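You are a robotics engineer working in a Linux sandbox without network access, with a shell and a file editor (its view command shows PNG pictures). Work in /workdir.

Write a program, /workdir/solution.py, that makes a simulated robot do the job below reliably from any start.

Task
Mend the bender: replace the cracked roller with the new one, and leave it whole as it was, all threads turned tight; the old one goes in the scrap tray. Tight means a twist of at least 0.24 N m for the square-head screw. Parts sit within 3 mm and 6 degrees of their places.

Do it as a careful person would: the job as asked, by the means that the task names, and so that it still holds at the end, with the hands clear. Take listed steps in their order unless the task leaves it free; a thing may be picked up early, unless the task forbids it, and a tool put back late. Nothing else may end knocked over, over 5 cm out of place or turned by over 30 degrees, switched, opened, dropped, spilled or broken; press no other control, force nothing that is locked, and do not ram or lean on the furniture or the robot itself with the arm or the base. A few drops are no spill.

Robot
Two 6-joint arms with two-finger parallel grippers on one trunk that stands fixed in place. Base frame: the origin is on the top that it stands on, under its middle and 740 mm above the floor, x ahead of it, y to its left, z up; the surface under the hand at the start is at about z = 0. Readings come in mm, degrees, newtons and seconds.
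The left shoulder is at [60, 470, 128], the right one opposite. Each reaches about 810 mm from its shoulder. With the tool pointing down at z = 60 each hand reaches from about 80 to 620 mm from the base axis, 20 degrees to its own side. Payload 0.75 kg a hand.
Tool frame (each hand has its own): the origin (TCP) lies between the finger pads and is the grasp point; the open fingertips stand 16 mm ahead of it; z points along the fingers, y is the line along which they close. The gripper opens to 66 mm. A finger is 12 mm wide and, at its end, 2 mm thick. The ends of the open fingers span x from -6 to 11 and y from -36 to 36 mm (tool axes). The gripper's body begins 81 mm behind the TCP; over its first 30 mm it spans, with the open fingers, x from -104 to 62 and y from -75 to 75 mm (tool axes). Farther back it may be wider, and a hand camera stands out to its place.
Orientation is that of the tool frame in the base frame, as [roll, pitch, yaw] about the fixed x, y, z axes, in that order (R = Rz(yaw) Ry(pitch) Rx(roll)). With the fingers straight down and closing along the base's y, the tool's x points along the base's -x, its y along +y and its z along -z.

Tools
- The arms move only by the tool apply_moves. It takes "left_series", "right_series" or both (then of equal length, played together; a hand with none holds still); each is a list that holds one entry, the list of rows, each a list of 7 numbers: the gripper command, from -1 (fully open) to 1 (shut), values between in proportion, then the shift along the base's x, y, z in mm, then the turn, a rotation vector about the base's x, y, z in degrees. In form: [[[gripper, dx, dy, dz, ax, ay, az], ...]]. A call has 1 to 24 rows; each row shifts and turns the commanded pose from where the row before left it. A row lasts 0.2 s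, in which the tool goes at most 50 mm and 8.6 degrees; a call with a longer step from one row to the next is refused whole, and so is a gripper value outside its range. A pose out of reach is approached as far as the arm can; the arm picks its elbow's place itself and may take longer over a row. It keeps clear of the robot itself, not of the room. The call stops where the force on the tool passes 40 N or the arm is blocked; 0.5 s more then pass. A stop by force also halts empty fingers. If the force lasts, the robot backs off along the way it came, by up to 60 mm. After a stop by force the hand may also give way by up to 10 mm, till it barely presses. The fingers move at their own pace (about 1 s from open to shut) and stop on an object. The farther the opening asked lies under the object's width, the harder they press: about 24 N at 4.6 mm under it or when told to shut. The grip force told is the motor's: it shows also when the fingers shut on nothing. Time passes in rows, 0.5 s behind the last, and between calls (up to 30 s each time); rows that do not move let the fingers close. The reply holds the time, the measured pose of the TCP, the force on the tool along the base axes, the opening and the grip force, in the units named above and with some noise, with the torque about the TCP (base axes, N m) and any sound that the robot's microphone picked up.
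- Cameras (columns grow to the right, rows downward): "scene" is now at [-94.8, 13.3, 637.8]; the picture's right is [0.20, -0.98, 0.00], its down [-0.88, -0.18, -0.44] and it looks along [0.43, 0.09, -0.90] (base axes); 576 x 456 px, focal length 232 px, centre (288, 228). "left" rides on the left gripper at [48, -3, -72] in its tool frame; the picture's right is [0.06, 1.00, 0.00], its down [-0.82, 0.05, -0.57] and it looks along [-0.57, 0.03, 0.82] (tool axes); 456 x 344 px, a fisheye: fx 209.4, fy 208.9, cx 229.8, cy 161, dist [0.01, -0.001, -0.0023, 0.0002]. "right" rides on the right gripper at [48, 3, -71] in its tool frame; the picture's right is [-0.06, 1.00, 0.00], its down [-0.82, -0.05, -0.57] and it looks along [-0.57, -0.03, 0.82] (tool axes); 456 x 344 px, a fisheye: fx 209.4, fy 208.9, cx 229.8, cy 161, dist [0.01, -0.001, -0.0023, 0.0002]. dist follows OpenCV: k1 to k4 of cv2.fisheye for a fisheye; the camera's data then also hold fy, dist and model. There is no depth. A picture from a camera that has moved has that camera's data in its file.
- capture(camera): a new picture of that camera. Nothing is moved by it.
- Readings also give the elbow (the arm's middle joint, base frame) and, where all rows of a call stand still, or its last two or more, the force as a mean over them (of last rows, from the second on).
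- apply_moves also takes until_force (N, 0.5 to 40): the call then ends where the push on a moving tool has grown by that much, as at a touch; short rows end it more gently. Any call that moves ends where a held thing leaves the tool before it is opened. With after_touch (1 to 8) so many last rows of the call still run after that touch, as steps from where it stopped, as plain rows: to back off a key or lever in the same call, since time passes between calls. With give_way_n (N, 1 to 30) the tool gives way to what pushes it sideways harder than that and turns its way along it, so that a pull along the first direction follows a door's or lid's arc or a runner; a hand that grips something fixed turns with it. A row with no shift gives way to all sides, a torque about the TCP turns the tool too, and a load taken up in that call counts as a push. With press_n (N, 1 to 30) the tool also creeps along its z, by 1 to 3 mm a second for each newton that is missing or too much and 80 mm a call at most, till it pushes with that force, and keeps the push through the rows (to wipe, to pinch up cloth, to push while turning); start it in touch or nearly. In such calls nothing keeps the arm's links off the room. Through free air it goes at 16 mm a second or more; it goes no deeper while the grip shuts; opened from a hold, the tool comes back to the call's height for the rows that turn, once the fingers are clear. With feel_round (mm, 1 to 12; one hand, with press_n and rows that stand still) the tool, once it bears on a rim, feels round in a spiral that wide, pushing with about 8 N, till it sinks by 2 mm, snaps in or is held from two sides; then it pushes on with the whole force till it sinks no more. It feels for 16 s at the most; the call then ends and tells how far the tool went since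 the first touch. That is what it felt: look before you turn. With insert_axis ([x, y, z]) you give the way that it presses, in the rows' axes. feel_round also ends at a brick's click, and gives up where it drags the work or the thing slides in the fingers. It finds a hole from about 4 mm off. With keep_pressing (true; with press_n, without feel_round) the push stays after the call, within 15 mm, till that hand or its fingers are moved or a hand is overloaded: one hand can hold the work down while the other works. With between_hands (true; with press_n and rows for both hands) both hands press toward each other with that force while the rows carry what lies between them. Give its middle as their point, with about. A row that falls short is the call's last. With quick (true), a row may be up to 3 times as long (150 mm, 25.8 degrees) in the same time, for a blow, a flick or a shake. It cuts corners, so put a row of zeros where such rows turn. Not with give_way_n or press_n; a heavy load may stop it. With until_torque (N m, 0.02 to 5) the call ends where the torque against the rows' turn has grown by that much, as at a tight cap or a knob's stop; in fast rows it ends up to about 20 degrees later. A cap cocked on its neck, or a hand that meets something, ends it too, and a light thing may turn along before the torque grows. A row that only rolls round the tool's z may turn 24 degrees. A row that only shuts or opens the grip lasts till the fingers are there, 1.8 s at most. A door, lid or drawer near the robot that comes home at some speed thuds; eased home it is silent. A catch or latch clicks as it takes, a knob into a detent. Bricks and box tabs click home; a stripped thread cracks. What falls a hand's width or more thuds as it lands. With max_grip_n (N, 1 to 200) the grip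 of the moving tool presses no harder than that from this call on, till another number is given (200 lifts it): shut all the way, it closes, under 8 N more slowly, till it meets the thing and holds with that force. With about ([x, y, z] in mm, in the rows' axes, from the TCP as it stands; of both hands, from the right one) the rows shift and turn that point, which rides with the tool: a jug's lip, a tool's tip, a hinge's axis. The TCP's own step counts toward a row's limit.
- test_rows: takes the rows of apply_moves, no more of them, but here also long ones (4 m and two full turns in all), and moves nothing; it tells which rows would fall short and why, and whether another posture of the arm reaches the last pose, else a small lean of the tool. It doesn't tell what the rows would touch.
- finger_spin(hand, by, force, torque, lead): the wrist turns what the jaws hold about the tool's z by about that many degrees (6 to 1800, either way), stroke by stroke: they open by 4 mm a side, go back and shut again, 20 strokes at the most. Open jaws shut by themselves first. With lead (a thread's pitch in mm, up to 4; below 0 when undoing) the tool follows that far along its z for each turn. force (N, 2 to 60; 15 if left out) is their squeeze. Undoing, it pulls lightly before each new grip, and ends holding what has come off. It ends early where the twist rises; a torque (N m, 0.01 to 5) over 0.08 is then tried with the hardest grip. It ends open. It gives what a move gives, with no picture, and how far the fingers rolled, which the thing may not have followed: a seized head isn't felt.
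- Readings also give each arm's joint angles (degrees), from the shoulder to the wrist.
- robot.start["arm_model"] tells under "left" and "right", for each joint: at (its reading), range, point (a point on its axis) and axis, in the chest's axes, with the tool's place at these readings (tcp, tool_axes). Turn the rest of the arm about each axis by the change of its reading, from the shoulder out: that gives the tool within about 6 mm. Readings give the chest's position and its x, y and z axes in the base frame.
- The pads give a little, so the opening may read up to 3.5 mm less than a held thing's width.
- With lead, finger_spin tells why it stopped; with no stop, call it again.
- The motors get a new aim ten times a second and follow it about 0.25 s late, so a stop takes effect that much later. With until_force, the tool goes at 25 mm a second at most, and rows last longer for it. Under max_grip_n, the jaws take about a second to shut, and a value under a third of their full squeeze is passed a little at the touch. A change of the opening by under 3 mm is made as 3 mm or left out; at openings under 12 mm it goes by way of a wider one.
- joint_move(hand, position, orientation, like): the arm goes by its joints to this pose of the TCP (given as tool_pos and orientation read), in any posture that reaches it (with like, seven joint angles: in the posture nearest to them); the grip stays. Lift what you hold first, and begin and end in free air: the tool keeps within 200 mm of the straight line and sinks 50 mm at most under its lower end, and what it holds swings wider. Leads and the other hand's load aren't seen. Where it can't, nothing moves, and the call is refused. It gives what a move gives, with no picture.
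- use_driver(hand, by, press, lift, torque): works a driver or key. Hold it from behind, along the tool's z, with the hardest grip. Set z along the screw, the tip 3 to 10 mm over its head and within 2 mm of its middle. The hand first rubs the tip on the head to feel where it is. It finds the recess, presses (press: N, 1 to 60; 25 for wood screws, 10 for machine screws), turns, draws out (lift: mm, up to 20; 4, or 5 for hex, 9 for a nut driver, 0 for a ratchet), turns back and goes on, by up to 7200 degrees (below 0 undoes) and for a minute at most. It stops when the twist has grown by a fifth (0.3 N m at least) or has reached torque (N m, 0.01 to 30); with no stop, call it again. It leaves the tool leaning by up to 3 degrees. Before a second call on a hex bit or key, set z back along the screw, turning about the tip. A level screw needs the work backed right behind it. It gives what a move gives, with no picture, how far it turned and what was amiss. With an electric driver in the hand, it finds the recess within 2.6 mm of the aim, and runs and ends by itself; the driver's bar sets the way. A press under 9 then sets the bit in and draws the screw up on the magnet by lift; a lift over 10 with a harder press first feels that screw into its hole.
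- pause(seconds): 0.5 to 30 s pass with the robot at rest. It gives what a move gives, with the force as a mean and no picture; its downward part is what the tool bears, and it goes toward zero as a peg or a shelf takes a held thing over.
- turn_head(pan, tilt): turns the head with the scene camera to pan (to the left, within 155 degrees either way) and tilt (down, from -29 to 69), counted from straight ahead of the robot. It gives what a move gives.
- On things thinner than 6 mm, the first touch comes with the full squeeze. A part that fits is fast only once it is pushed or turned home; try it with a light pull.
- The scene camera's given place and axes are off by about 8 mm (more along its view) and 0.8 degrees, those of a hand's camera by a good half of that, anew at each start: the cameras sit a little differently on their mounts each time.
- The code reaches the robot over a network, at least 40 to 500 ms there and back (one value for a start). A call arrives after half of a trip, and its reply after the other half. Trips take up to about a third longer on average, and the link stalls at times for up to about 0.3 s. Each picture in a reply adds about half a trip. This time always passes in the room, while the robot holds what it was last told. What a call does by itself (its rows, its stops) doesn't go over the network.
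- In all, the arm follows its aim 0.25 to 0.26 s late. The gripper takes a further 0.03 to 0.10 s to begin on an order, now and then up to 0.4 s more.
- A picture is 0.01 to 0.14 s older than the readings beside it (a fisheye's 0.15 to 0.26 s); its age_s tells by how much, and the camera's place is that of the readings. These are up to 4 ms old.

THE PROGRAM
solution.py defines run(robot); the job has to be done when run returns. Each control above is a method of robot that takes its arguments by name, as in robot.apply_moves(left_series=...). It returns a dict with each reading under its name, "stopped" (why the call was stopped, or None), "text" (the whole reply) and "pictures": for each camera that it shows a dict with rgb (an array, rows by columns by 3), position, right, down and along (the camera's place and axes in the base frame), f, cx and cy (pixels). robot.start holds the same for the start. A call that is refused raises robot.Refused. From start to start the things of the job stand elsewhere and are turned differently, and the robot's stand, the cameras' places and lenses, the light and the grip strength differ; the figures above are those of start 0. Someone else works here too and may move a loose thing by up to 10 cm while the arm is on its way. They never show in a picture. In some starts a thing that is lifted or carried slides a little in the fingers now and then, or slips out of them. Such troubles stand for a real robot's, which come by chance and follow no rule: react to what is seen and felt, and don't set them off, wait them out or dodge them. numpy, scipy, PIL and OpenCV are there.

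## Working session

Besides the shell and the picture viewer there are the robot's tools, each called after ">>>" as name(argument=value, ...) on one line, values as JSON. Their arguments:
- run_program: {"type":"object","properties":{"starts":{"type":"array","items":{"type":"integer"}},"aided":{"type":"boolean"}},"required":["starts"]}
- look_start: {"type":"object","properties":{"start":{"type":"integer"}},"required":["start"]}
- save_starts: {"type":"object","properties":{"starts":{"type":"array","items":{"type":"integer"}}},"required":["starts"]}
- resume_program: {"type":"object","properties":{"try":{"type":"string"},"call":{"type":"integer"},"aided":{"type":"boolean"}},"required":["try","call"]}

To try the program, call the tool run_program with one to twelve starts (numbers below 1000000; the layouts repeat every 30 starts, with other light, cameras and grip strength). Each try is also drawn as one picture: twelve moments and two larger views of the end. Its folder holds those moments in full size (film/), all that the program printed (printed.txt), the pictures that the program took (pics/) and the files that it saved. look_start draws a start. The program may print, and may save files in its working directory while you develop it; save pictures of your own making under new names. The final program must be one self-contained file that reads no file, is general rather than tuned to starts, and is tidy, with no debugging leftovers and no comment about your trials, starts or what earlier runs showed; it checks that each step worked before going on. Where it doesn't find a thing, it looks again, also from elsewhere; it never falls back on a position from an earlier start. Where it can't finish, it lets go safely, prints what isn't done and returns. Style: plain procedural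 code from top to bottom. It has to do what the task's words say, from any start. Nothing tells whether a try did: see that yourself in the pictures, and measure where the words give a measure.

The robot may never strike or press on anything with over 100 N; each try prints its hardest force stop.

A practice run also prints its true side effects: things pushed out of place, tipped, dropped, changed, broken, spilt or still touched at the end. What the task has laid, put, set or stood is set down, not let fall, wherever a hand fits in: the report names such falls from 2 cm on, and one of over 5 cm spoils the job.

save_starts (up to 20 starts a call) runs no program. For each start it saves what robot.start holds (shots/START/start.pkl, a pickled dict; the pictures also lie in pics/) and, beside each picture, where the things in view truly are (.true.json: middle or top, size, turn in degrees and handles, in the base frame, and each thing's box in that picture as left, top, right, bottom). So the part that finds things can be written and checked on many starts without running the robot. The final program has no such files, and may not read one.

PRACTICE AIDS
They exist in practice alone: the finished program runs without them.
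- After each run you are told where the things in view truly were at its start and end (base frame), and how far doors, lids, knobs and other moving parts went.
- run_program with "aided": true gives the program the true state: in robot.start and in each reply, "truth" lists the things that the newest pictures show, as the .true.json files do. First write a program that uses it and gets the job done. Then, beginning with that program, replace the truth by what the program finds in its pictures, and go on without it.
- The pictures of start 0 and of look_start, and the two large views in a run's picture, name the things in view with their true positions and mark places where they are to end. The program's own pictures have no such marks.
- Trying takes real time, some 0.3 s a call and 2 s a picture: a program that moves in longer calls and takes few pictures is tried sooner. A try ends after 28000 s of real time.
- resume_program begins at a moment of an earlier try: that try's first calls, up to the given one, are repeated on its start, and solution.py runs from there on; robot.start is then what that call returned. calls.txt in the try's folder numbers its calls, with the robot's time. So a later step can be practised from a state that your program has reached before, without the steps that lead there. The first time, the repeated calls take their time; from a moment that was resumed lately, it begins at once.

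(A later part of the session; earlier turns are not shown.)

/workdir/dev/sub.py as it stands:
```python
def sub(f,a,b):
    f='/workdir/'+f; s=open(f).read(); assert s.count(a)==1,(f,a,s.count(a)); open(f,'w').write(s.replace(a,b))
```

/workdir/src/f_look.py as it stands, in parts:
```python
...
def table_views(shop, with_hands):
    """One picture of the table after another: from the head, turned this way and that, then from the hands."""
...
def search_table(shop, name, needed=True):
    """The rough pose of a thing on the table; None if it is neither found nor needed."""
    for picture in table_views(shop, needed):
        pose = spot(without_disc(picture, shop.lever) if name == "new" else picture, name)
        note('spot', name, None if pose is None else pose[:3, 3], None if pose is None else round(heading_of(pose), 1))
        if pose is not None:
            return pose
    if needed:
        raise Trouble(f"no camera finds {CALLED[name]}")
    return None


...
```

```bash
cd /workdir; cat src/c_see.py src/d_find.py
```

```text
# ---------------------------------------------------------------- cameras

TABLE_COLOUR = np.array([1.15, 1.0, 0.75], np.float32)      # the wood's red, green and blue in plain light


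def camera_pose(picture):
    pose = frame(picture["position"])
    axes = np.column_stack([picture["right"], picture["down"], picture["along"]])
    pose[:3, :3] = Rotation.from_matrix(axes).as_matrix()
    return pose


def lens_stretch(picture, angle):
    return 1 + sum(k * angle ** (2 * n + 2) for n, k in enumerate(picture["dist"]))


def project(picture, points):
    """The pixels of points given in the camera's axes."""
    x, y, z = np.moveaxis(np.asarray(points, float), -1, 0)
    if picture.get("model") == "fisheye":
        radius = np.hypot(x, y) + 1e-9
        angle = np.arctan2(radius, z)
        scale = angle * lens_stretch(picture, angle) / radius
    else:
        scale = 1 / np.maximum(z, 1e-6)
    return np.stack([picture["cx"] + picture["f"] * scale * x,
                     picture["cy"] + picture.get("fy", picture["f"]) * scale * y], -1)


def pixels_of(picture, camera, points):
    return project(picture, carry(np.linalg.inv(camera), points))


def sample(image, pixels):
    """The image's values at these pixels; nan outside of it."""
    where = [pixels[..., 1], pixels[..., 0]]
    if image.ndim == 2:
        return map_coordinates(image, where, order=1, cval=np.nan)
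    return np.stack([sample(image[..., k], pixels) for k in range(image.shape[2])], -1)


def plan_view(picture, middle, half, step):
    """The picture as seen from above on the level plane through middle: the grid's points and their colours."""
    axis = step * np.arange(-(half // step), half // step + 1)
    grid = np.stack(np.meshgrid(axis, axis, 0.0, indexing="ij"), -1)[:, :, 0] + middle
    return grid, sample(picture["rgb"], pixels_of(picture, picture["camera"], grid))


def colour_gains(picture):
    """The factors on red, green and blue that take out a camera's cast, judged by the table top."""
    rgb = plan_view(picture, (260, picture["camera"][1, 3], 0), 200, 8)[1].reshape(-1, 3)
    rgb = rgb[(rgb.max(1) < 245) & (rgb.min(1) > 45)]
    return TABLE_COLOUR / np.median(rgb / rgb[:, 1:2], axis=0) if len(rgb) > 100 else np.ones(3, np.float32)


def take_picture(shop, camera):
    """A picture in true colours; each camera's first one gives its gains."""
    picture = dict(shop.robot.capture(camera=camera)["pictures"][camera])
    picture.update(rgb=np.asarray(picture["rgb"], np.float32), camera=camera_pose(picture))
    gains = shop.gains.setdefault(camera, colour_gains(picture))
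    return dict(picture, rgb=np.minimum(picture["rgb"] * gains, 255 * gains.min()))


def across(picture, pose, points, tangents, normals):
    """The pixels of edge points and, for each, the picture's direction across the edge."""
    pixels = project(picture, carry(pose, points))
    along = unit(project(picture, carry(pose, points + 0.1 * tangents)) - pixels)
    sideways = np.stack([along[:, 1], -along[:, 0]], -1)
    outside = project(picture, carry(pose, points + 0.1 * normals)) - pixels
    return pixels, sideways * np.where((outside * sideways).sum(1) < 0, -1, 1)[:, None]


def profiles(image, pixels, directions, reach):
    """The image along short lines, at quarter pixels; also the distances along them."""
    distances = np.arange(-reach - 3, reach + 3.01, 0.25)
    return distances, sample(image, pixels[:, None] + distances[:, None] * directions[:, None])


def peaks(distances, strength, weight=None):
    """For each line the distance and (weighted) height of its highest peak; 0 if it has none."""
    inner = np.nan_to_num(strength[:, 12:-12])
    before, middle, after = inner[:, :-2], inner[:, 1:-1], inner[:, 2:]
    height = np.where((middle > before) & (middle >= after), middle, 0)
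    height *= 1 if weight is None else weight[:, 13:-13]
    best, lines = height.argmax(1), np.arange(len(inner))
    low, top, high = before[lines, best], middle[lines, best], after[lines, best]
    between = np.clip(0.5 * (low - high) / np.minimum(low - 2 * top + high, -1e-9), -1, 1)
    return distances[13 + best] + 0.25 * between, height[lines, best]


def slope(lines):
    return 4 * gaussian_filter1d(lines, 3, axis=1, order=1, truncate=3)


def fit(misses, values, scale, spread):
    """Robust least squares of misses(values), in pixels; values are expected within spread of 0."""
    values, stiffness = np.array(values, float), 1 / np.square(spread)
    for _ in range(4):
        miss = misses(values)
        jacobian = np.column_stack([(misses(values + 1e-3 * step) - miss) / 1e-3 for step in np.eye(len(values))])
        weighted = jacobian.T / (scale ** 2 + miss ** 2)
        values -= np.linalg.solve(weighted @ jacobian + np.diag(stiffness), weighted @ miss + stiffness * values)
    return values, misses(values)


# ---------------------------------------------------------------- the hand camera's seat

MOUNTS = {"left": frame((47.5, -2.8, -72.3), (-28.09, -26.44, 83.64)),
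          "right": frame((47.5, 2.8, -71.3), (-26.89, -28.53, 90.22))}
FINGER_EDGES = [((19.9, 28.87, -45.65), (7.88, 2.74, 14.44), 0.15, 0.97, (0, 0, 1)),
                ((-5.41, 0.95, 6.67), (-30.3, 7.89, -61.78), 0.04, 0.9, (-1, 0, 0))]


def finger_outline(width):
    """Points on the fingers' outline in the tool's axes, with its tangents and outward normals."""
    points, tangents, normals = [], [], []
    for side in ([1, -1, 1], [1, 1, 1]):
        for start, end, first, last, normal in FINGER_EDGES:
            run = np.subtract(end, start)
            for part in np.linspace(first, last, 20):
                points.append((start + run * part + [0, width / 2, 0]) * side)
                tangents.append(unit(run * side))
                normals.append(np.add(normal, (1, 0, 0) if normal[2] else (0, -1, 0)) * side)
    return np.array(points), np.array(tangents), np.array(normals, float)


def seat_camera(name, views):
    """The hand camera's pose on its tool, from (picture, opening) pairs that show the bare fingers."""
    def tool_in_camera(values):
        return np.linalg.inv(moved(MOUNTS[name], values[:3], values[3:]))

    values = np.zeros(6)
    for reach in (22, 14, 8, 4, 2, 2):
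        found = []
        for picture, width in views:
            points, tangents, normals = finger_outline(width)
            pixels, directions = across(picture, tool_in_camera(values), points, tangents, normals)
            rgb = picture["rgb"]
            image = np.log(rgb.max(2) + 40) if reach > 3 else rgb.mean(2) / 100
            distances, lines = profiles(image, pixels, directions, reach)
            distance, height = peaks(distances, slope(lines))
            good = height > 0.05
            found.append((picture, points[good], (pixels + distance[:, None] * directions)[good], directions[good]))

        def misses(values):
            return np.concatenate([((project(picture, carry(tool_in_camera(values), points)) - pixels) * directions).sum(1)
                                   for picture, points, pixels, directions in found])

        values, miss = fit(misses, values, reach / 5, [4, 3, 5, 0.3, 0.3, 0.3])
    share = (np.abs(miss) < 0.5).sum() / (80 * len(views))
    return np.linalg.inv(tool_in_camera(values)) if share > 0.6 else None


# ---------------------------------------------------------------- the bender's plate as a landmark

PLATE = (-64.8, 64.8, -180.0, 80.0)         # from the post: least and greatest x and y
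PLATE_TOP = 12.0
LABEL = (-58.7, -42.1, -133.8, -47.6)
BOLTS = [(50.6, -166.7), (-50.6, -166.7), (50.6, 67.0), (-50.6, 25.6)]


def rectangle_edges(box, height, spacing):
    """Points round a level rectangle, and the outward normals there."""
    x0, x1, y0, y1 = box
    xs, ys = np.arange(x0 + 3, x1 - 2, spacing), np.arange(y0 + 3, y1 - 2, spacing)
    edges = [((x, y, height), (0, sign, 0)) for y, sign in ((y0, -1), (y1, 1)) for x in xs]
    edges += [((x, y, height), (sign, 0, 0)) for x, sign in ((x0, -1), (x1, 1)) for y in ys]
    return np.array(edges, float).transpose(1, 0, 2)


def plate_marks(eye):
    """What shows of the plate from this place: points, normals out of the blue, and which are thin lines."""
    rim, rim_normals = rectangle_edges(PLATE, PLATE_TOP, 6.0)
    rim[((eye - rim) * rim_normals).sum(1) > 0, 2] = 0.0
    label, label_normals = rectangle_edges(LABEL, PLATE_TOP, 5.0)
    points, normals = [rim, label], [rim_normals, -label_normals]
    around = outward(np.arange(0.0, 360, 45))
    for x, y in BOLTS:
        points.append(6 * around + (x, y, PLATE_TOP + 1))
        normals.append(-around)
    edge_count = sum(map(len, points))
    for step in range(12):
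        ray, side = outward(90.0 - 15 * step), outward(180.0 - 15 * step)
        radii = np.arange(48.5 if step % 3 else 42.5, 55, 3.0)
        points.append(radii[:, None] * ray + PLATE_TOP * UP)
        normals.append(np.tile(side, (len(radii), 1)))
    points, normals = np.vstack(points), np.vstack(normals)
    return points, normals, np.arange(len(points)) >= edge_count


def blueness(rgb):
    return (rgb[..., 2] - rgb[..., 0]) / (rgb[..., 2] + rgb[..., 0] + 20)


def fit_plate(picture, camera, reaches):
    """Refine a camera pose (plate axes) on the plate's marks; returns it and how many marks agree."""
    points, normals, thin = plate_marks(camera[:3, 3])
    tangents, values = np.cross(normals, UP), np.zeros(6)

    def plate_in_camera(values):
        return np.linalg.inv(camera @ frame((0, 0, 100)) @ frame(values[:3], values[3:]) @ frame((0, 0, -100)))

    for reach in reaches:
        pixels, directions = across(picture, plate_in_camera(values), points, tangents, normals)
        distances, lines = profiles(picture["rgb"], pixels, directions, reach)
        red, blue = lines[..., 0], blueness(lines) > 0.12
        level = gaussian_filter1d(red, 8, axis=1, truncate=1.5) + 30
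        edges = slope(red) * np.roll(blue, 10, 1)
        ridges = -4 * np.gradient(slope(red), axis=1) * np.roll(blue, 12, 1) * np.roll(blue, -12, 1)
        distance, height = peaks(distances, np.where(thin[:, None], ridges, edges) / level)
        good = height > 0.04
        if good.sum() < 20:
            return camera, 0
        seen = (pixels + distance[:, None] * directions)[good]

        def misses(values):
            return ((project(picture, carry(plate_in_camera(values), points[good])) - seen) * directions[good]).sum(1)

        values, miss = fit(misses, values, reach / 5, [10, 10, 10, 4, 4, 4])
    return np.linalg.inv(plate_in_camera(values)), int((np.abs(miss) < 0.6).sum())


def find_camera(picture, guess, search):
    """The camera's pose in the plate's axes, from a guess that is good to a few pixels or, with search, rough."""
    starts = [guess]
    if search:
        starts += [guess @ frame(turn=(a, b, c)) for a in (-6, 0, 6) for b in (-6, 0, 6) for c in (-4, 4)]
    camera = max((fit_plate(picture, start, (14, 8, 4) if search else (8, 4)) for start in starts), key=lambda f: f[1])[0]
    return fit_plate(picture, camera, (3, 2, 2))




# ---------------------------------------------------------------- searching a picture

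PLATE_PATTERN = [("blue", PLATE, 2), ("blue", (-90, 90, -205, 105), -1), ("red", (-30, 30, -230, -150), 2),
                 ("yellow", (-35, 35, -35, 35), 2)]
TRAY_PATTERN = [("red", (-75, 75, -60, 60), 2), ("red", (-100, 100, -85, 85), -1), ("wood", (-75, 75, -60, 60), -1)]
RUST_PATTERN = [("rust", (-21, 21, -21, 21), 1.5), ("rust", (-36, 36, -36, 36), -0.5)]
DISC_PATTERN = [("yellow", (-19, 19, -19, 19), 1)]
KEY_PATTERN = [("yellow", (-43, 43, -15, 15), 1.5), ("yellow", (-58, 58, -30, 30), -0.5)]
LEVER_PATTERN = [("red", (-10, 10, -210, -136), 2), ("red", (-24, 24, -230, -115), -1), ("steel", (-10, 10, -134, -20), 0.2),
                 ("wood", (-10, 10, -210, 20), -0.3), ("blue", (-10, 10, -210, 20), -0.3), ("yellow", (-16, 16, -14, 26), 0.6)]
SCENE_PATTERNS = {"bench": (PLATE_PATTERN, 12, range(0, 360, 3), 0.5), "tray": (TRAY_PATTERN, 22, range(0, 180, 5), 0.45),
                  "key": (KEY_PATTERN, 108, range(0, 180, 15), 0.42), "old": (RUST_PATTERN, 24, [0], 0.35),
                  "lever": (LEVER_PATTERN, 44, range(0, 360, 3), 0.7)}


def ramp(values, low, high):
    return np.clip((values - low) / (high - low), 0, 1)


def tints(rgb):
    """How much each pixel looks like each of the materials, from 0 to 1."""
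    logs = np.log(rgb + 10)
    warm, sunny = logs[..., 0] - logs[..., 1], logs[..., 1] - logs[..., 2]
    red, yellow = ramp(warm - sunny, 0.3, 0.55), ramp(sunny - warm, 0.25, 0.45)
    shares = {"red": red, "yellow": yellow, "blue": ramp(-warm - sunny, 0.15, 0.3),
              "steel": ramp(np.abs(warm + sunny), 0.28, 0.12), "rust": ramp(warm, 0.3, 0.45) * (1 - red) * (1 - yellow),
              "wood": ramp(warm + sunny, 0.15, 0.3) * ramp(warm, 0.4, 0.3) * (1 - yellow)}
    return {name: np.nan_to_num(share).astype(np.float32) for name, share in shares.items()}


def shifted(image, offset):
    """The image's values so many cells farther on."""
    return cv2.warpAffine(image, np.float32([[1, 0, -offset[1]], [0, 1, -offset[0]]]), image.shape[::-1])


def best_match(picture, middle, half, step, pattern, headings):
    """Where a pattern of coloured boxes fits best: its pose at z = 0, and its score by the first box's area."""
    shares = tints(plan_view(picture, middle, half, step)[1])
    centre, options = half // step, []
    for heading in headings:
        turn, score = cv2.getRotationMatrix2D((centre, centre), -heading, 1.0), 0.0
        for tint, (x0, x1, y0, y1), weight in pattern:
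            size = (int((y1 - y0) / step) | 1, int((x1 - x0) / step) | 1)
            means = cv2.blur(cv2.warpAffine(shares[tint], turn, shares[tint].shape), size)
            score += weight * (x1 - x0) * (y1 - y0) * shifted(means, np.array([x0 + x1, y0 + y1]) / 2 / step)
        place = step * (np.array(np.unravel_index(score.argmax(), score.shape)) - centre)
        options.append((frame((*middle[:2], 0), (0, 0, heading)) @ frame((*place, 0)), score.max()))
    pose, score = max(options, key=lambda option: option[1])
    return pose, score / np.diff(pattern[0][1])[[0, 2]].prod()


def best_ring(picture, middle, half, step, tint):
    """Where a roller's face of this tint fits best on the level plane through middle, and its score."""
    grid, rgb = plan_view(picture, middle, half, step)
    share, (along_x, along_y) = tints(rgb)[tint], np.gradient(np.log(rgb + 20), axis=(0, 1))
    rays, edges, face = outward(np.arange(0.0, 360, 15)), 0.0, 0.0
    for ray in rays:
        edge = np.nan_to_num(ramp(np.linalg.norm(along_x * ray[0] + along_y * ray[1], axis=-1), 0, 0.16)).astype(np.float32)
        edges += sum(weight * shifted(edge, radius * ray / step) for radius, weight in ((25, 0.6), (11, 0.4), (18, -0.7)))
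        face += shifted(share, 18 * ray / step)
    score = edges * face / len(rays) ** 2
    return grid.reshape(-1, 3)[score.argmax()], score.max()


# ---------------------------------------------------------------- fitting a part's outline

FINGER_SHAPE = [(-35.7, 8.8, -55.1), (-5.4, 0.9, 6.7), (0, 0, 16), (9, 0, 16), (19.9, 28.9, -45.6)]


def blank_fingers(picture, mount, width):
    """Blank out what the fingers hide and what lies outside the lens's circle."""
    hidden = np.zeros(picture["rgb"].shape[:2], np.uint8)
    for side in (-1, 1):
        outline = np.array(FINGER_SHAPE) + (0, width / 2, 0)
        corners = pixels_of(picture, mount, outline * (1, side, 1))
        border = [(corners[-1, 0] + side * 300, corners[-1, 1] - 40), (corners[0, 0] + side * 300, 500), (corners[0, 0], 500)]
        cv2.fillPoly(hidden, [np.vstack([corners, border]).round().astype(np.int32)], 1)
    rows, columns = np.indices(hidden.shape)
    hidden[np.hypot(columns - hidden.shape[1] / 2, rows - hidden.shape[0] / 2) > 222] = 1
    return np.where(hidden[..., None], np.nan, picture["rgb"])


def circle_edges(radius, height, angles, middle=(0, 0)):
    """Points on a level circle and their outward normals; a radius below 0 makes it a hole."""
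    normals = outward(np.array(angles, float))
    return radius * normals + (*middle, height), normals


def without_disc(picture, lever):
    """The picture with the disc blanked out, for in a glare it looks like the new roller."""
    rim = pixels_of(picture, picture["camera"], carry(lever, circle_edges(19, 54, range(0, 360, 30))[0]))
    hidden = cv2.fillPoly(np.zeros(picture["rgb"].shape[:2], np.uint8), [rim.round().astype(np.int32)], 1)
    return dict(picture, rgb=np.where(hidden[..., None], np.nan, picture["rgb"]))


def drop_to_foot(points, normals, eye, foot):
    """Turn a top's rim into the outline of the upright body: where the side shows, its foot is the edge."""
    points[((eye - points) * normals).sum(1) > 0, 2] = foot
    return points, normals


def roller_outline(tint):
    return lambda eye: [(*circle_edges(25, 21.3, range(0, 360, 6)), tint), (*circle_edges(-11.3, 21.7, range(0, 360, 12)), tint)]


def disc_edges(eye, middle):
    points, normals = drop_to_foot(*circle_edges(19, 53.2, range(0, 360, 5), middle), eye, 46.8)
    clear = (unit(eye - points) * normals).sum(1) < 0.35        # the near side mirrors the dark lever
    return points[clear], normals[clear], "yellow"


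def lever_outline(disc):
    """The lever's edges, with those of the disc that lies on its eye at this offset (or None)."""
    def sides(ys, height):
        return np.array([[(10.8 * side, y, height), (side, 0, 0)] for side in (-1, 1) for y in ys], float).transpose(1, 0, 2)

    def edges(eye):
        collar = np.array([[(x, -133.8, 40 + np.sqrt(110 - x * x)), (0, 1, 0)] for x in range(-8, 9)]).transpose(1, 0, 2)
        parts = [(*sides(range(-131, -26, 3), 44.8), "steel"), (*sides(range(-198, -138, 5), 40), "red"), (*collar, "red")]
        return parts if disc is None else parts + [disc_edges(eye, disc)]
    return edges


def find_edges(picture, pose, outline, reach):
    """The outline's points that show an edge nearby, those edges' pixels and directions, and how many points are in view."""
    in_camera = np.linalg.inv(picture["camera"]) @ pose
    parts = outline(np.linalg.inv(in_camera)[:3, 3])
    points, normals = (np.vstack([part[k] for part in parts]) for k in (0, 1))
    materials = np.concatenate([[part[2]] * len(part[0]) for part in parts])
    pixels, directions = across(picture, in_camera, points, np.cross(normals, UP), normals)
    distances, lines = profiles(picture["rgb"], pixels, directions, reach)
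    share = sum(shares * (materials == name)[:, None] for name, shares in tints(lines).items())
    level = gaussian_filter1d(np.nan_to_num(lines.mean(-1), nan=100), 6, axis=1) + 30
    strength = np.linalg.norm(slope(lines), axis=-1) / level
    distance, height = peaks(distances, strength, np.roll(share, 8, 1) * (1 - 0.6 * np.roll(share, -8, 1)))
    good, in_view = height > 0.04, np.isfinite(strength[:, len(distances) // 2])
    return points[good], (pixels + distance[:, None] * directions)[good], directions[good], in_view.sum()


def fit_outline(pictures, guess, outline, pivot, spread):
    """Refine a part's pose on its edges; returns it and the share of the edges in view that agree.

    The spread tells how far it may shift and turn about the pivot, in its own axes."""
    def pose_for(values):
        return guess @ frame(pivot + values[:3], values[3:]) @ frame(np.negative(pivot))

    def misses(values):
        pose = pose_for(values)
        return np.concatenate([((pixels_of(picture, picture["camera"], carry(pose, points)) - pixels) * directions).sum(1)
                               for picture, (points, pixels, directions, _) in zip(pictures, found)])

    values = np.zeros(6)
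    for reach in (10, 7, 5, 3, 2, 2):
        found = [find_edges(picture, pose_for(values), outline, reach) for picture in pictures]
        values, miss = fit(misses, values, max(reach / 4, 0.6), spread)
    return pose_for(values), (np.abs(miss) < 0.9).sum() / max(30, sum(edges[3] for edges in found))
```

```bash
cd /workdir; cat dev/drive.py dev/hooks.py dev/build.py dev/brief.sh dev/lg.sh dev/sub.py
```

```text
exec(open('/workdir/dev/lib.py').read())
exec(open('/workdir/dev/hooks.py').read())
import traceback
def note_look(shop,arm,count,before):
    META[-1].update(camera=tool_pose(arm)@arm.mount,tool=tool_pose(arm),n=count,bench=shop.bench,width=arm.width)
    jump=((np.linalg.inv(shop.bench)@tool_pose(arm))-before)[:3,3]
    if count and (count<60 or np.abs(jump).max()>3): note('look n',count,'jump',jump)
    BENCH[0]=shop.bench
BENCH=[None]; TB=[None]; SL=open('settle.txt','a')
def note_settle(arm,e,sense,pose): print(f'#{CALLS[0]}',arm.name,'e',e.round(2),'sense',sense,'sag',arm.sag.round(2),'xyz',(tool_pose(arm)-pose)[:3,3].round(1),'h',round(heading_of(pose)),'z',round(pose[2,3]),arm.load,file=SL,flush=True)
def note_part(name,pose,score,share):
    t=TRUTH.get({'old':'cracked roller','new':'new roller','disc':'cover disc','lever':'bending lever'}[name]); e=''
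    if t:
        if TB[0] is None: TB[0]=frame(np.array(TRUTH['bending lever']['centre'])*[1,1,0]+[0,95,0])
        P=TB[0]@np.linalg.inv(BENCH[0])@pose
        if name=='lever':
            T=frame(t['centre'],(0,0,t['yaw']+90))@frame((0,95.25,-32)); T[2,3]=TRUTH['cover disc']['centre'][2]-50.5
            e=f"err {(carry(P,(0,0,32))-T[:3,3]-(0,0,32)).round(1)} yaw {wrap(heading_of(P)-heading_of(T)):.1f} tilt {tilt_of(P):.1f}/{t['tilt']}"
        else: e=f"err {(carry(P,(0,0,50.5 if name=='disc' else 11))-t['centre']).round(1)} tilt {tilt_of(P):.1f}/{t['tilt']}"
        if name=='disc': s=TRUTH['square-head screw']; e+=f" screw {np.array(s['centre'])-t['centre']} {s['tilt']}"
    note(' see',name,(np.linalg.inv(BENCH[0])@pose)[:3,3],f'{score:.2f} {share:.2f}',e)
def note_trouble(e): note('TROUBLE',e,[f'{f.name}:{f.lineno}' for f in traceback.extract_tb(e.__traceback__)][1:])
def drive(robot,resume=None,first=0,until=99,hook=None):
    robot=Spy(robot)
    for t in robot.start.get('truth',[]) or []: TRUTH[t['name']]=t
    try:
        if resume: shop=revive(robot,f'/workdir/runs/{resume}/snap_{first}.pkl'); TB[0]=shop.TB
        else: shop = SimpleNamespace(robot=robot, arms=[make_arm(robot, "left"), make_arm(robot, "right")], head=None, gains={}, blind=[], scene_error=np.zeros(3), undone=0.0, loose={"new"})
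        if TB[0] is None and 'bending lever' in TRUTH: TB[0]=frame(np.array(TRUTH['bending lever']['centre'])*[1,1,0]+[0,95,0])
        shop.TB=TB[0]
        if hook: hook(shop)
        for k,(what,step,n) in enumerate(STEPS):
            if k<first or k>=until: continue
            snapshot(shop,k)
            if not keep_trying(shop,step,n): print('NOT DONE',what); note('NOT DONE',what); break
        for arm in shop.arms:
            with suppress(Trouble,robot.Refused): park(arm)
        note('END')
    finally: dump()
def breakaway(shop):
    arm = use(shop, nearest_arm(shop, shop.bench))
    middle = np.mean(stroke_ends(shop, arm))
    heading = middle + wrap(shop.flats - middle, 90)
    travel(arm, screw_grip(shop, heading - 12, 105))
    for _ in range(4):
        roll(arm, 3); note('free',arm)
    come_down_on_screw(shop, arm, screw_grip(shop, heading, TIGHT_GRIP + 0.5, 1.5), 0.8)
    set_jaws(arm, 0)
    for _ in range(20):
        roll(arm, 2); rest(arm); take_picture(shop.robot,arm.name); note('back',arm,TRUTH['square-head screw'])
    let_go(arm,40); return True
def mz(arm,n=4):
    t=[arm.torque[2]]
    for _ in range(n):
        r=arm.robot.pause(seconds=0.5); take_readings(arm,r); t.append(arm.torque[2])
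    return np.array(t),r
def curve(shop):
    arm = use(shop, nearest_arm(shop, shop.bench))
    heading = np.mean(stroke_ends(shop, arm)); heading=90*round(heading/90)
    look_from(shop,arm, screw_grip(shop, heading, 125))
    for d in (-4,-4,4,4):
        roll(arm, d); t,r=mz(arm); note('free',d,t*100,round(t.mean(),3))
    come_down_on_screw(shop, arm, screw_grip(shop, heading, TIGHT_GRIP + 0.5, 1.5), 0.8)
    set_jaws(arm, 0)
    for d in [-4]*6+[4]*10+[-4]*10:
        roll(arm, d); h=heading_of(tool_pose(arm)); w=arm.width; t,r=mz(arm,7); take_picture(shop.robot,'scene'); note(d,t*100,f'h {h:.1f} {heading_of(tool_pose(arm)):.1f} w {w} {arm.width}',TRUTH['square-head screw']['yaw'])
    let_go(arm,40); return True
def inject(robot,p=0.012,most=4,only=None):
    """fault injection for practice: open the jaws for a moment at random carrying rows"""
    global play
    rng=np.random.default_rng(int(abs(robot.start['pictures']['scene']['rgb'].astype(float).sum()))); plain=play; n=[0]
    def faulty(arm,poses,then_grip=None,**o):
        if arm.held is not None and arm.grip>0.9 and not o and then_grip is None and n[0]<most and arm.width>15 and (only is None or (arm.load>4)==(only=='lever')):
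            hit=np.flatnonzero(rng.random(len(poses))<p)
            if len(hit):
                k=hit[0]+1; n[0]+=1
                s=plain(arm,poses[:k])
                if s: return s
                note('DROP',(np.linalg.inv(BENCH[0])@held_pose(arm))[:3,3],'lever' if arm.load>4 else 'roller',[x.function for x in inspect.stack()[3:6]])
                plain(arm,[arm.command],then_grip=1-2*min(66,arm.width+9)/66); plain(arm,[arm.command],then_grip=1.0)
                return plain(arm,poses[k:]) if poses[k:] else None
        return plain(arm,poses,then_grip,**o)
    play=faulty
# dev logging: wraps the robot, keeps truth and per-picture data
import inspect
TRUTH={}; META=[]; CALLS=[0]; NOW=[0]
def note(*a):
    o=[]
    for x in a:
        if isinstance(x,SimpleNamespace):
            T=tool_pose(x); o.append(f"[{x.name} {T[:3,3].round(1)} z{(T[:2,2]*57.3).round(1)} h{heading_of(T):.0f} F{x.force.round(0)} M{x.torque[2]:.2f} w{x.width}]")
        elif isinstance(x,dict): o.append(f"{x.get('centre')} yaw {x.get('yaw')} tilt {x.get('tilt')}")
        elif isinstance(x,np.ndarray): o.append(str(x.round(1)))
        else: o.append(str(x))
    print(f'#{CALLS[0]} {NOW[0]:.0f}s',*o,file=LOG,flush=True)
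LOG=open('log.txt','a')
class Spy:
    def __init__(s,r): s.r=r; s.start=r.start; s.Refused=r.Refused
    def __getattr__(s,n):
        f=getattr(s.r,n)
        def g(**k):
            out=f(**k); CALLS[0]+=1; NOW[0]=out.get('time_s',NOW[0])
            for t in out.get('truth',[]) or []: TRUTH[t['name']]=t
            if n=='capture':
                META.append(dict(call=CALLS[0],name=k['camera'],pic={a:(np.array(b,np.uint8) if a=='rgb' else b) for a,b in out['pictures'][k['camera']].items()},truth={t['name']:t for t in out.get('truth',[]) or []},stack=[x.function for x in inspect.stack()[1:8]]))
            if out.get('stopped'): note('STOP',n,out['stopped'])
            for l in out.get('text','').split('\n'):
                if any(w in l.lower() for w in ('sound','heard','short','reach')): note('TEXT',l[:200])
            return out
        return g
def dump():
    pickle.dump(META,open('meta.pkl','wb'))
def snapshot(shop,tag):
    d=dict(vars(shop)); d.pop('robot'); d['arms']=[{k:v for k,v in vars(a).items() if k!='robot'} for a in shop.arms]
    pickle.dump((d,CALLS[0],dict(TRUTH)),open(f'snap_{tag}.pkl','wb')); note('SNAP',tag)
def revive(robot,path):
    d,CALLS[0],t=pickle.load(open(path,'rb')); TRUTH.update(t)
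    d['arms']=[SimpleNamespace(robot=robot,**a) for a in d['arms']]
    d.setdefault('gains',{}); d.setdefault('blind',[]); return SimpleNamespace(robot=robot,**d)
import glob,re
txt=[]
for f in sorted(glob.glob('/workdir/src/[a-y]_*.py')):
    s=open(f).read()
    s=''.join(l for l in s.splitlines(True) if not re.match(r'\s*note(_\w+)?\(',l))
    txt.append(s.strip('\n'))
s='\n\n\n'.join(txt)+'\n'
s=s.replace('    count = 0\n','')
s=re.sub(r'\n{4,}','\n\n\n',s)
open('/workdir/dev/final.py','w').write(s)
print(len(s.splitlines()),'lines; longest',max(map(len,s.splitlines())))
#!/bin/bash
# usage: brief.sh runprefix -> one line a try
for d in /workdir/runs/$1_*; do f=$d/log.txt
echo "$(basename $d) lev $(grep -c 'lever match' $f) mouth $(grep -c mouth $f) down $(grep -c 'down \[' $f) flats $(grep -c flats $f) in $(grep -c ' in [0-9]' $f) | $(grep SNAP $f | awk '{printf "%s ",$2}')"
grep "TROUBLE\|NOT DONE\|STOP\|DROP" $f | grep -v "torque grew" | sed 's/stopped in row/row/; s/; the commanded.*//' | cut -c1-190 | sed 's/^/     /'
done
#!/bin/bash
# usage: lg.sh run  -> compact log
grep -v " spot \| undo \|lever match\|seat True" /workdir/runs/$1/log.txt | sed 's/stopped in row/row/; s/; the commanded.*//' | cut -c1-${2:-150}
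def sub(f,a,b):
    f='/workdir/'+f; s=open(f).read(); assert s.count(a)==1,(f,a,s.count(a)); open(f,'w').write(s.replace(a,b))
```

```bash
cd /workdir; cp -r src src_v5; python3 - <<'E'
exec(open('dev/sub.py').read())
sub('src/f_look.py','for picture in table_views(shop, needed):','for picture in table_views(shop, needed or name == "new"):')
E
cat solution.py
```

```text
exec(open('/workdir/dev/drive.py').read())
def run(robot):
    drive(robot)
```

>>> run_program(starts=[215,275,231,232,233,234,235,236], aided=true)

```text
start 215: the program ran to its end; ended at 548 s after 362 calls; force stops 0; side effects: none; picture: runs/048_start215/film.png
truly, at the start (base frame, mm): new roller middle [317.0, 40.0, 11.0], turned 141.0 degrees; bending lever middle [205.0, -50.0, 32.0], turned -90.0 degrees; cover disc middle [205.0, 45.0, 51.0], turned -90.0 degrees; square-head screw middle [205.0, 45.0, 55.0], turned -90.0 degrees; cracked roller middle [205.0, 45.0, 23.0], turned -90.0 degrees; bender scrap top [321.0, 252.0, 4.0], turned -96.0 degrees; box key middle [321.0, -145.0, 63.0], turned -101.0 degrees; key stand middle [321.0, -145.0, 14.0], turned -101.0 degrees; scrap tray middle [321.0, 252.0, 18.0], turned -96.0 degrees; leaflet middle [554.0, 18.0, 133.0], turned -95.0 degrees
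truly, at the end (base frame, mm): new roller middle [205.0, 45.0, 23.0], turned -84.0 degrees; bending lever middle [204.0, -50.0, 32.0], turned -90.0 degrees; cover disc middle [204.0, 45.0, 51.0], turned -102.0 degrees; square-head screw middle [205.0, 45.0, 55.0], turned -31.0 degrees; cracked roller middle [331.0, 248.0, 15.0], turned 145.0 degrees; bender scrap top [321.0, 252.0, 4.0], turned -96.0 degrees; scrap tray middle [321.0, 252.0, 18.0], turned -96.0 degrees; box key middle [321.0, -145.0, 63.0], turned -101.0 degrees; key stand middle [321.0, -145.0, 14.0], turned -101.0 degrees
The screw was twisted with 0.46 N m.

start 275: the program ran to its end; ended at 707 s after 392 calls; force stops 0; side effects: none; picture: runs/048_start275/film.png
truly, at the start (base frame, mm): new roller middle [317.0, 40.0, 11.0], turned 141.0 degrees; bending lever middle [205.0, -50.0, 32.0], turned -90.0 degrees; cover disc middle [205.0, 45.0, 51.0], turned -90.0 degrees; square-head screw middle [205.0, 45.0, 55.0], turned -90.0 degrees; cracked roller middle [205.0, 45.0, 23.0], turned -90.0 degrees; bender scrap top [321.0, 252.0, 4.0], turned -96.0 degrees; box key middle [321.0, -145.0, 63.0], turned -101.0 degrees; key stand middle [321.0, -145.0, 14.0], turned -101.0 degrees; scrap tray middle [321.0, 252.0, 18.0], turned -96.0 degrees; leaflet middle [554.0, 18.0, 133.0], turned -95.0 degrees
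truly, at the end (base frame, mm): new roller middle [205.0, 45.0, 23.0], turned -84.0 degrees; bending lever middle [204.0, -50.0, 32.0], turned -90.0 degrees; cover disc middle [204.0, 44.0, 51.0], turned -76.0 degrees; square-head screw middle [205.0, 45.0, 55.0], turned 6.0 degrees; cracked roller middle [330.0, 239.0, 15.0], turned 145.0 degrees; bender scrap top [321.0, 252.0, 4.0], turned -96.0 degrees; scrap tray middle [321.0, 252.0, 18.0], turned -96.0 degrees; box key middle [321.0, -145.0, 63.0], turned -101.0 degrees; key stand middle [321.0, -145.0, 14.0], turned -101.0 degrees
The screw was twisted with 0.42 N m.

start 231: the program ran to its end; ended at 577 s after 367 calls; force stops 0; side effects: none; picture: runs/048_start231/film.png
truly, at the start (base frame, mm): new roller middle [286.0, -247.0, 11.0], turned 102.0 degrees; bending lever middle [305.0, -50.0, 32.0], turned -90.0 degrees; cover disc middle [305.0, 45.0, 51.0], turned -90.0 degrees; square-head screw middle [305.0, 45.0, 55.0], turned -90.0 degrees; cracked roller middle [305.0, 45.0, 23.0], turned -90.0 degrees; bender scrap top [254.0, 267.0, 4.0], turned -128.0 degrees; box key middle [403.0, -253.0, 63.0], turned -115.0 degrees; key stand middle [403.0, -253.0, 14.0], turned -115.0 degrees; scrap tray middle [254.0, 267.0, 18.0], turned -128.0 degrees; leaflet middle [567.0, 72.0, 133.0], turned -103.0 degrees
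truly, at the end (base frame, mm): new roller middle [305.0, 45.0, 23.0], turned 44.0 degrees; bending lever middle [306.0, -50.0, 32.0], turned -90.0 degrees; cover disc middle [306.0, 46.0, 51.0], turned -89.0 degrees; square-head screw middle [305.0, 45.0, 55.0], turned -12.0 degrees; cracked roller middle [266.0, 268.0, 15.0], turned -101.0 degrees; bender scrap top [254.0, 267.0, 4.0], turned -128.0 degrees; scrap tray middle [254.0, 267.0, 18.0], turned -128.0 degrees; box key middle [403.0, -253.0, 63.0], turned -115.0 degrees; key stand middle [403.0, -253.0, 14.0], turned -115.0 degrees
The screw was twisted with 0.48 N m.

start 232: the program ran to its end; ended at 503 s after 328 calls; force stops 0; side effects: none; picture: runs/048_start232/film.png
truly, at the start (base frame, mm): new roller middle [315.0, -331.0, 11.0], turned 42.0 degrees; bending lever middle [255.0, 0.0, 32.0], turned -90.0 degrees; cover disc middle [255.0, 95.0, 51.0], turned -90.0 degrees; square-head screw middle [255.0, 95.0, 55.0], turned -90.0 degrees; cracked roller middle [255.0, 95.0, 23.0], turned -90.0 degrees; bender scrap top [233.0, 330.0, 4.0], turned -98.0 degrees; box key middle [240.0, -205.0, 63.0], turned -76.0 degrees; leaflet middle [543.0, 109.0, 133.0], turned -78.0 degrees; key stand middle [240.0, -205.0, 14.0], turned -76.0 degrees; scrap tray middle [233.0, 330.0, 18.0], turned -98.0 degrees
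truly, at the end (base frame, mm): new roller middle [255.0, 95.0, 23.0], turned -165.0 degrees; bending lever middle [254.0, 0.0, 32.0], turned -90.0 degrees; cover disc middle [255.0, 94.0, 51.0], turned -90.0 degrees; square-head screw middle [255.0, 95.0, 55.0], turned -31.0 degrees; cracked roller middle [234.0, 337.0, 15.0], turned -94.0 degrees; bender scrap top [233.0, 330.0, 4.0], turned -98.0 degrees; scrap tray middle [233.0, 330.0, 18.0], turned -98.0 degrees; box key middle [240.0, -205.0, 63.0], turned -76.0 degrees; key stand middle [240.0, -205.0, 14.0], turned -76.0 degrees; leaflet middle [543.0, 109.0, 133.0], turned -78.0 degrees
The screw was twisted with 0.42 N m.

start 233: the program ran to its end; ended at 640 s after 346 calls; force stops 0; side effects: none; picture: runs/048_start233/film.png
truly, at the start (base frame, mm): new roller middle [159.0, -275.0, 11.0], turned 111.0 degrees; bending lever middle [255.0, 0.0, 32.0], turned -90.0 degrees; cover disc middle [255.0, 95.0, 51.0], turned -90.0 degrees; square-head screw middle [255.0, 95.0, 55.0], turned -90.0 degrees; cracked roller middle [255.0, 95.0, 23.0], turned -90.0 degrees; bender scrap top [278.0, 319.0, 4.0], turned -112.0 degrees; box key middle [331.0, -208.0, 63.0], turned -77.0 degrees; key stand middle [331.0, -208.0, 14.0], turned -77.0 degrees; scrap tray middle [278.0, 319.0, 18.0], turned -112.0 degrees; leaflet middle [539.0, 83.0, 133.0], turned -99.0 degrees
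truly, at the end (base frame, mm): new roller middle [255.0, 95.0, 23.0], turned 135.0 degrees; bending lever middle [254.0, 0.0, 32.0], turned -90.0 degrees; cover disc middle [255.0, 95.0, 50.0], turned -90.0 degrees; square-head screw middle [255.0, 95.0, 55.0], turned -28.0 degrees; cracked roller middle [286.0, 320.0, 15.0], turned -125.0 degrees; bender scrap top [278.0, 319.0, 4.0], turned -112.0 degrees; scrap tray middle [278.0, 319.0, 18.0], turned -112.0 degrees; box key middle [331.0, -208.0, 63.0], turned -77.0 degrees; key stand middle [331.0, -208.0, 14.0], turned -77.0 degrees
The screw was twisted with 0.43 N m.

start 234: the program ran to its end; ended at 599 s after 393 calls; force stops 0; side effects: none; picture: runs/048_start234/film.png
truly, at the start (base frame, mm): new roller middle [191.0, -215.0, 11.0], turned 3.0 degrees; bending lever middle [305.0, -50.0, 32.0], turned -90.0 degrees; cover disc middle [305.0, 45.0, 51.0], turned -90.0 degrees; square-head screw middle [305.0, 45.0, 55.0], turned -90.0 degrees; cracked roller middle [305.0, 45.0, 23.0], turned -90.0 degrees; bender scrap top [213.0, 297.0, 4.0], turned -128.0 degrees; box key middle [361.0, -311.0, 63.0], turned -89.0 degrees; scrap tray middle [213.0, 297.0, 18.0], turned -128.0 degrees; key stand middle [361.0, -311.0, 14.0], turned -89.0 degrees; leaflet middle [659.0, -4.0, 133.0], turned -87.0 degrees
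truly, at the end (base frame, mm): new roller middle [305.0, 45.0, 23.0], turned -8.0 degrees; bending lever middle [305.0, -50.0, 32.0], turned -90.0 degrees; cover disc middle [305.0, 46.0, 51.0], turned -89.0 degrees; square-head screw middle [305.0, 45.0, 55.0], turned -16.0 degrees; cracked roller middle [211.0, 300.0, 15.0], turned -116.0 degrees; bender scrap top [213.0, 297.0, 4.0], turned -128.0 degrees; box key middle [361.0, -311.0, 63.0], turned -89.0 degrees; scrap tray middle [213.0, 297.0, 18.0], turned -128.0 degrees; key stand middle [361.0, -311.0, 14.0], turned -89.0 degrees
Setback: the right jaws stand at 0.0 mm instead of 49.8 mm.
The screw was twisted with 0.44 N m.

start 235: the program ran to its end; ended at 566 s after 367 calls; force stops 0; side effects: none; picture: runs/048_start235/film.png
truly, at the start (base frame, mm): new roller middle [177.0, -175.0, 11.0], turned 18.0 degrees; bending lever middle [305.0, 0.0, 32.0], turned -90.0 degrees; cover disc middle [305.0, 95.0, 51.0], turned -90.0 degrees; square-head screw middle [305.0, 95.0, 55.0], turned -90.0 degrees; cracked roller middle [305.0, 95.0, 23.0], turned -90.0 degrees; bender scrap top [306.0, 287.0, 4.0], turned -98.0 degrees; box key middle [385.0, -221.0, 63.0], turned -61.0 degrees; key stand middle [385.0, -221.0, 14.0], turned -61.0 degrees; scrap tray middle [306.0, 287.0, 18.0], turned -98.0 degrees; leaflet middle [536.0, 139.0, 133.0], turned -100.0 degrees
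truly, at the end (base frame, mm): new roller middle [305.0, 95.0, 23.0], turned 105.0 degrees; bending lever middle [305.0, 0.0, 32.0], turned -90.0 degrees; cover disc middle [305.0, 94.0, 51.0], turned -87.0 degrees; square-head screw middle [305.0, 95.0, 55.0], turned -28.0 degrees; cracked roller middle [313.0, 285.0, 15.0], turned -55.0 degrees; bender scrap top [306.0, 287.0, 4.0], turned -98.0 degrees; scrap tray middle [306.0, 287.0, 18.0], turned -98.0 degrees; box key middle [385.0, -221.0, 63.0], turned -61.0 degrees; key stand middle [385.0, -221.0, 14.0], turned -61.0 degrees; leaflet middle [536.0, 139.0, 133.0], turned -100.0 degrees
Setback: the left hand's camera does not find the new roller.
The screw was twisted with 0.46 N m.

start 236: the program ran to its end; ended at 485 s after 294 calls; force stops 0; side effects: none; picture: runs/048_start236/film.png
truly, at the start (base frame, mm): new roller middle [126.0, -69.0, 11.0], turned -8.0 degrees; bending lever middle [255.0, -100.0, 32.0], turned -90.0 degrees; cover disc middle [255.0, -5.0, 51.0], turned -90.0 degrees; square-head screw middle [255.0, -5.0, 55.0], turned -90.0 degrees; cracked roller middle [255.0, -5.0, 23.0], turned -90.0 degrees; bender scrap top [317.0, 256.0, 4.0], turned -60.0 degrees; box key middle [419.0, -251.0, 63.0], turned -112.0 degrees; scrap tray middle [317.0, 256.0, 18.0], turned -60.0 degrees; key stand middle [419.0, -251.0, 14.0], turned -112.0 degrees; leaflet middle [598.0, -128.0, 133.0], turned -95.0 degrees
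truly, at the end (base frame, mm): new roller middle [255.0, -5.0, 23.0], turned 52.0 degrees; bending lever middle [255.0, -100.0, 32.0], turned -90.0 degrees; cover disc middle [254.0, -5.0, 51.0], turned -87.0 degrees; square-head screw middle [255.0, -5.0, 55.0], turned -6.0 degrees; cracked roller middle [332.0, 256.0, 15.0], turned 150.0 degrees; bender scrap top [317.0, 256.0, 4.0], turned -60.0 degrees; box key middle [419.0, -251.0, 63.0], turned -112.0 degrees; scrap tray middle [317.0, 256.0, 18.0], turned -60.0 degrees; key stand middle [419.0, -251.0, 14.0], turned -112.0 degrees
The screw was twisted with 0.45 N m.
```

```bash
cd /workdir; bash dev/brief.sh 048; grep -n "spot new" runs/048_start215/log.txt | head -20; grep -n "spot new\|see new\|TROUBLE" runs/048_start235/log.txt | cut -c1-170 | head -30
```

```text
048_start215 lev 4 mouth 1 down 1 flats 3 in 6 | 0s 26s 118s 167s 236s 305s 366s 520s 
048_start231 lev 4 mouth 1 down 2 flats 3 in 6 | 0s 28s 126s 182s 225s 308s 386s 528s 
048_start232 lev 4 mouth 1 down 2 flats 3 in 6 | 0s 26s 121s 172s 215s 307s 361s 474s 
048_start233 lev 4 mouth 1 down 2 flats 3 in 6 | 0s 32s 140s 202s 255s 376s 448s 600s 
048_start234 lev 4 mouth 1 down 2 flats 3 in 6 | 0s 26s 131s 185s 235s 344s 406s 563s 
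     #167 258s STOP apply_moves row 11 (right hand): the held thing left the tool
     #167 258s TROUBLE the right jaws stand at 0.0 mm instead of 49.8 mm ['fit_new_roller:554', 'hand_over:488', 'carry_roller:461', 'check_grip:16']
048_start235 lev 4 mouth 1 down 2 flats 3 in 6 | 0s 27s 127s 173s 214s 311s 374s 538s 
     #174 262s TROUBLE the left hand's camera does not find the new roller ['fit_new_roller:548', 'go_over_roller:419', 'see_lying_roller:402']
048_start236 lev 4 mouth 1 down 1 flats 3 in 6 | 0s 27s 124s 177s 229s 268s 331s 452s 
048_start275 lev 4 mouth 1 down 1 flats 3 in 6 | 0s 31s 144s 202s 283s 374s 458s 663s 
39:#104 171s spot new None None
40:#107 175s spot new None None
41:#110 178s spot new None None
42:#113 181s spot new None None
43:#118 191s spot new [316.  42.   0.] 0.0
57:#153 236s spot new None None
58:#156 240s spot new None None
59:#159 244s spot new None None
60:#162 247s spot new None None
61:#167 256s spot new [320.  42.   0.] 0.0
35:#106 178s spot new [ 182. -174.    0.] 0.0
48:#137 214s spot new [ 182. -174.    0.] 0.0
50:#142 222s  see new [-129.2 -279.7   -8.2] 0.71 0.88 err [-1.2 -9.4 -8.2] tilt 1.2/0
51:#146 226s  see new [-129.7 -281.5   -3.9] 0.67 0.91 err [ -1.9 -11.3  -4. ] tilt 1.5/0
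52:#152 234s  see new [-130.1 -283.1   -1.4] 0.61 0.84 err [ -2.3 -12.9  -1.4] tilt 1.3/0
53:#156 240s  see new [-117.   -96.3   19.5] 0.63 0.78 err [ 1.8 -8.5 -0.5] tilt 1.3/1
57:#165 250s spot new [192.   6.   0.] 0.0
59:#171 258s  see new [-118.9  -88.1   -0.2] 0.87 0.82 err [ 1.1 -0.5 -0.2] tilt 2.9/0
60:#174 262s  see new [  -2.6 -101.    37. ] 0.14 0.22 err [113.9  66.6  37. ] tilt 3.3/0
61:#174 262s TROUBLE the left hand's camera does not find the new roller ['fit_new_roller:548', 'go_over_roller:419', 'see_lying_roller:402']
64:#181 269s spot new [194. -74.   0.] 0.0
66:#186 278s  see new [-116.8 -170.    -0.5] 0.91 0.78 err [-0.7 -2.  -0.5] tilt 0.4/0
67:#189 281s  see new [-117.8 -169.2    1.2] 0.87 0.69 err [-1.7 -1.1  1.2] tilt 0.9/0
68:#195 289s  see new [-119.8 -167.3    2.1] 0.59 0.82 err [-1.6 -0.2  2.1] tilt 1.0/0
69:#200 298s  see new [-2.   0.2 56.5] 0.63 0.88 err [-0.8  0.2  1.5] tilt 1.2/4
70:#203 302s  see new [ 0.4  0.6 54.1] 0.64 0.88 err [-1.5  0.6  1.1] tilt 0.2/3
73:#206 305s  see new [-0.3  0.7 37.7] 0.65 0.90 err [-0.2  0.7  1.7] tilt 0.5/3
76:#211 311s  see new [ 0.1 -0.1 12.8] 0.74 0.90 err [-0.1  0.   0.8] tilt 1.1/0
```

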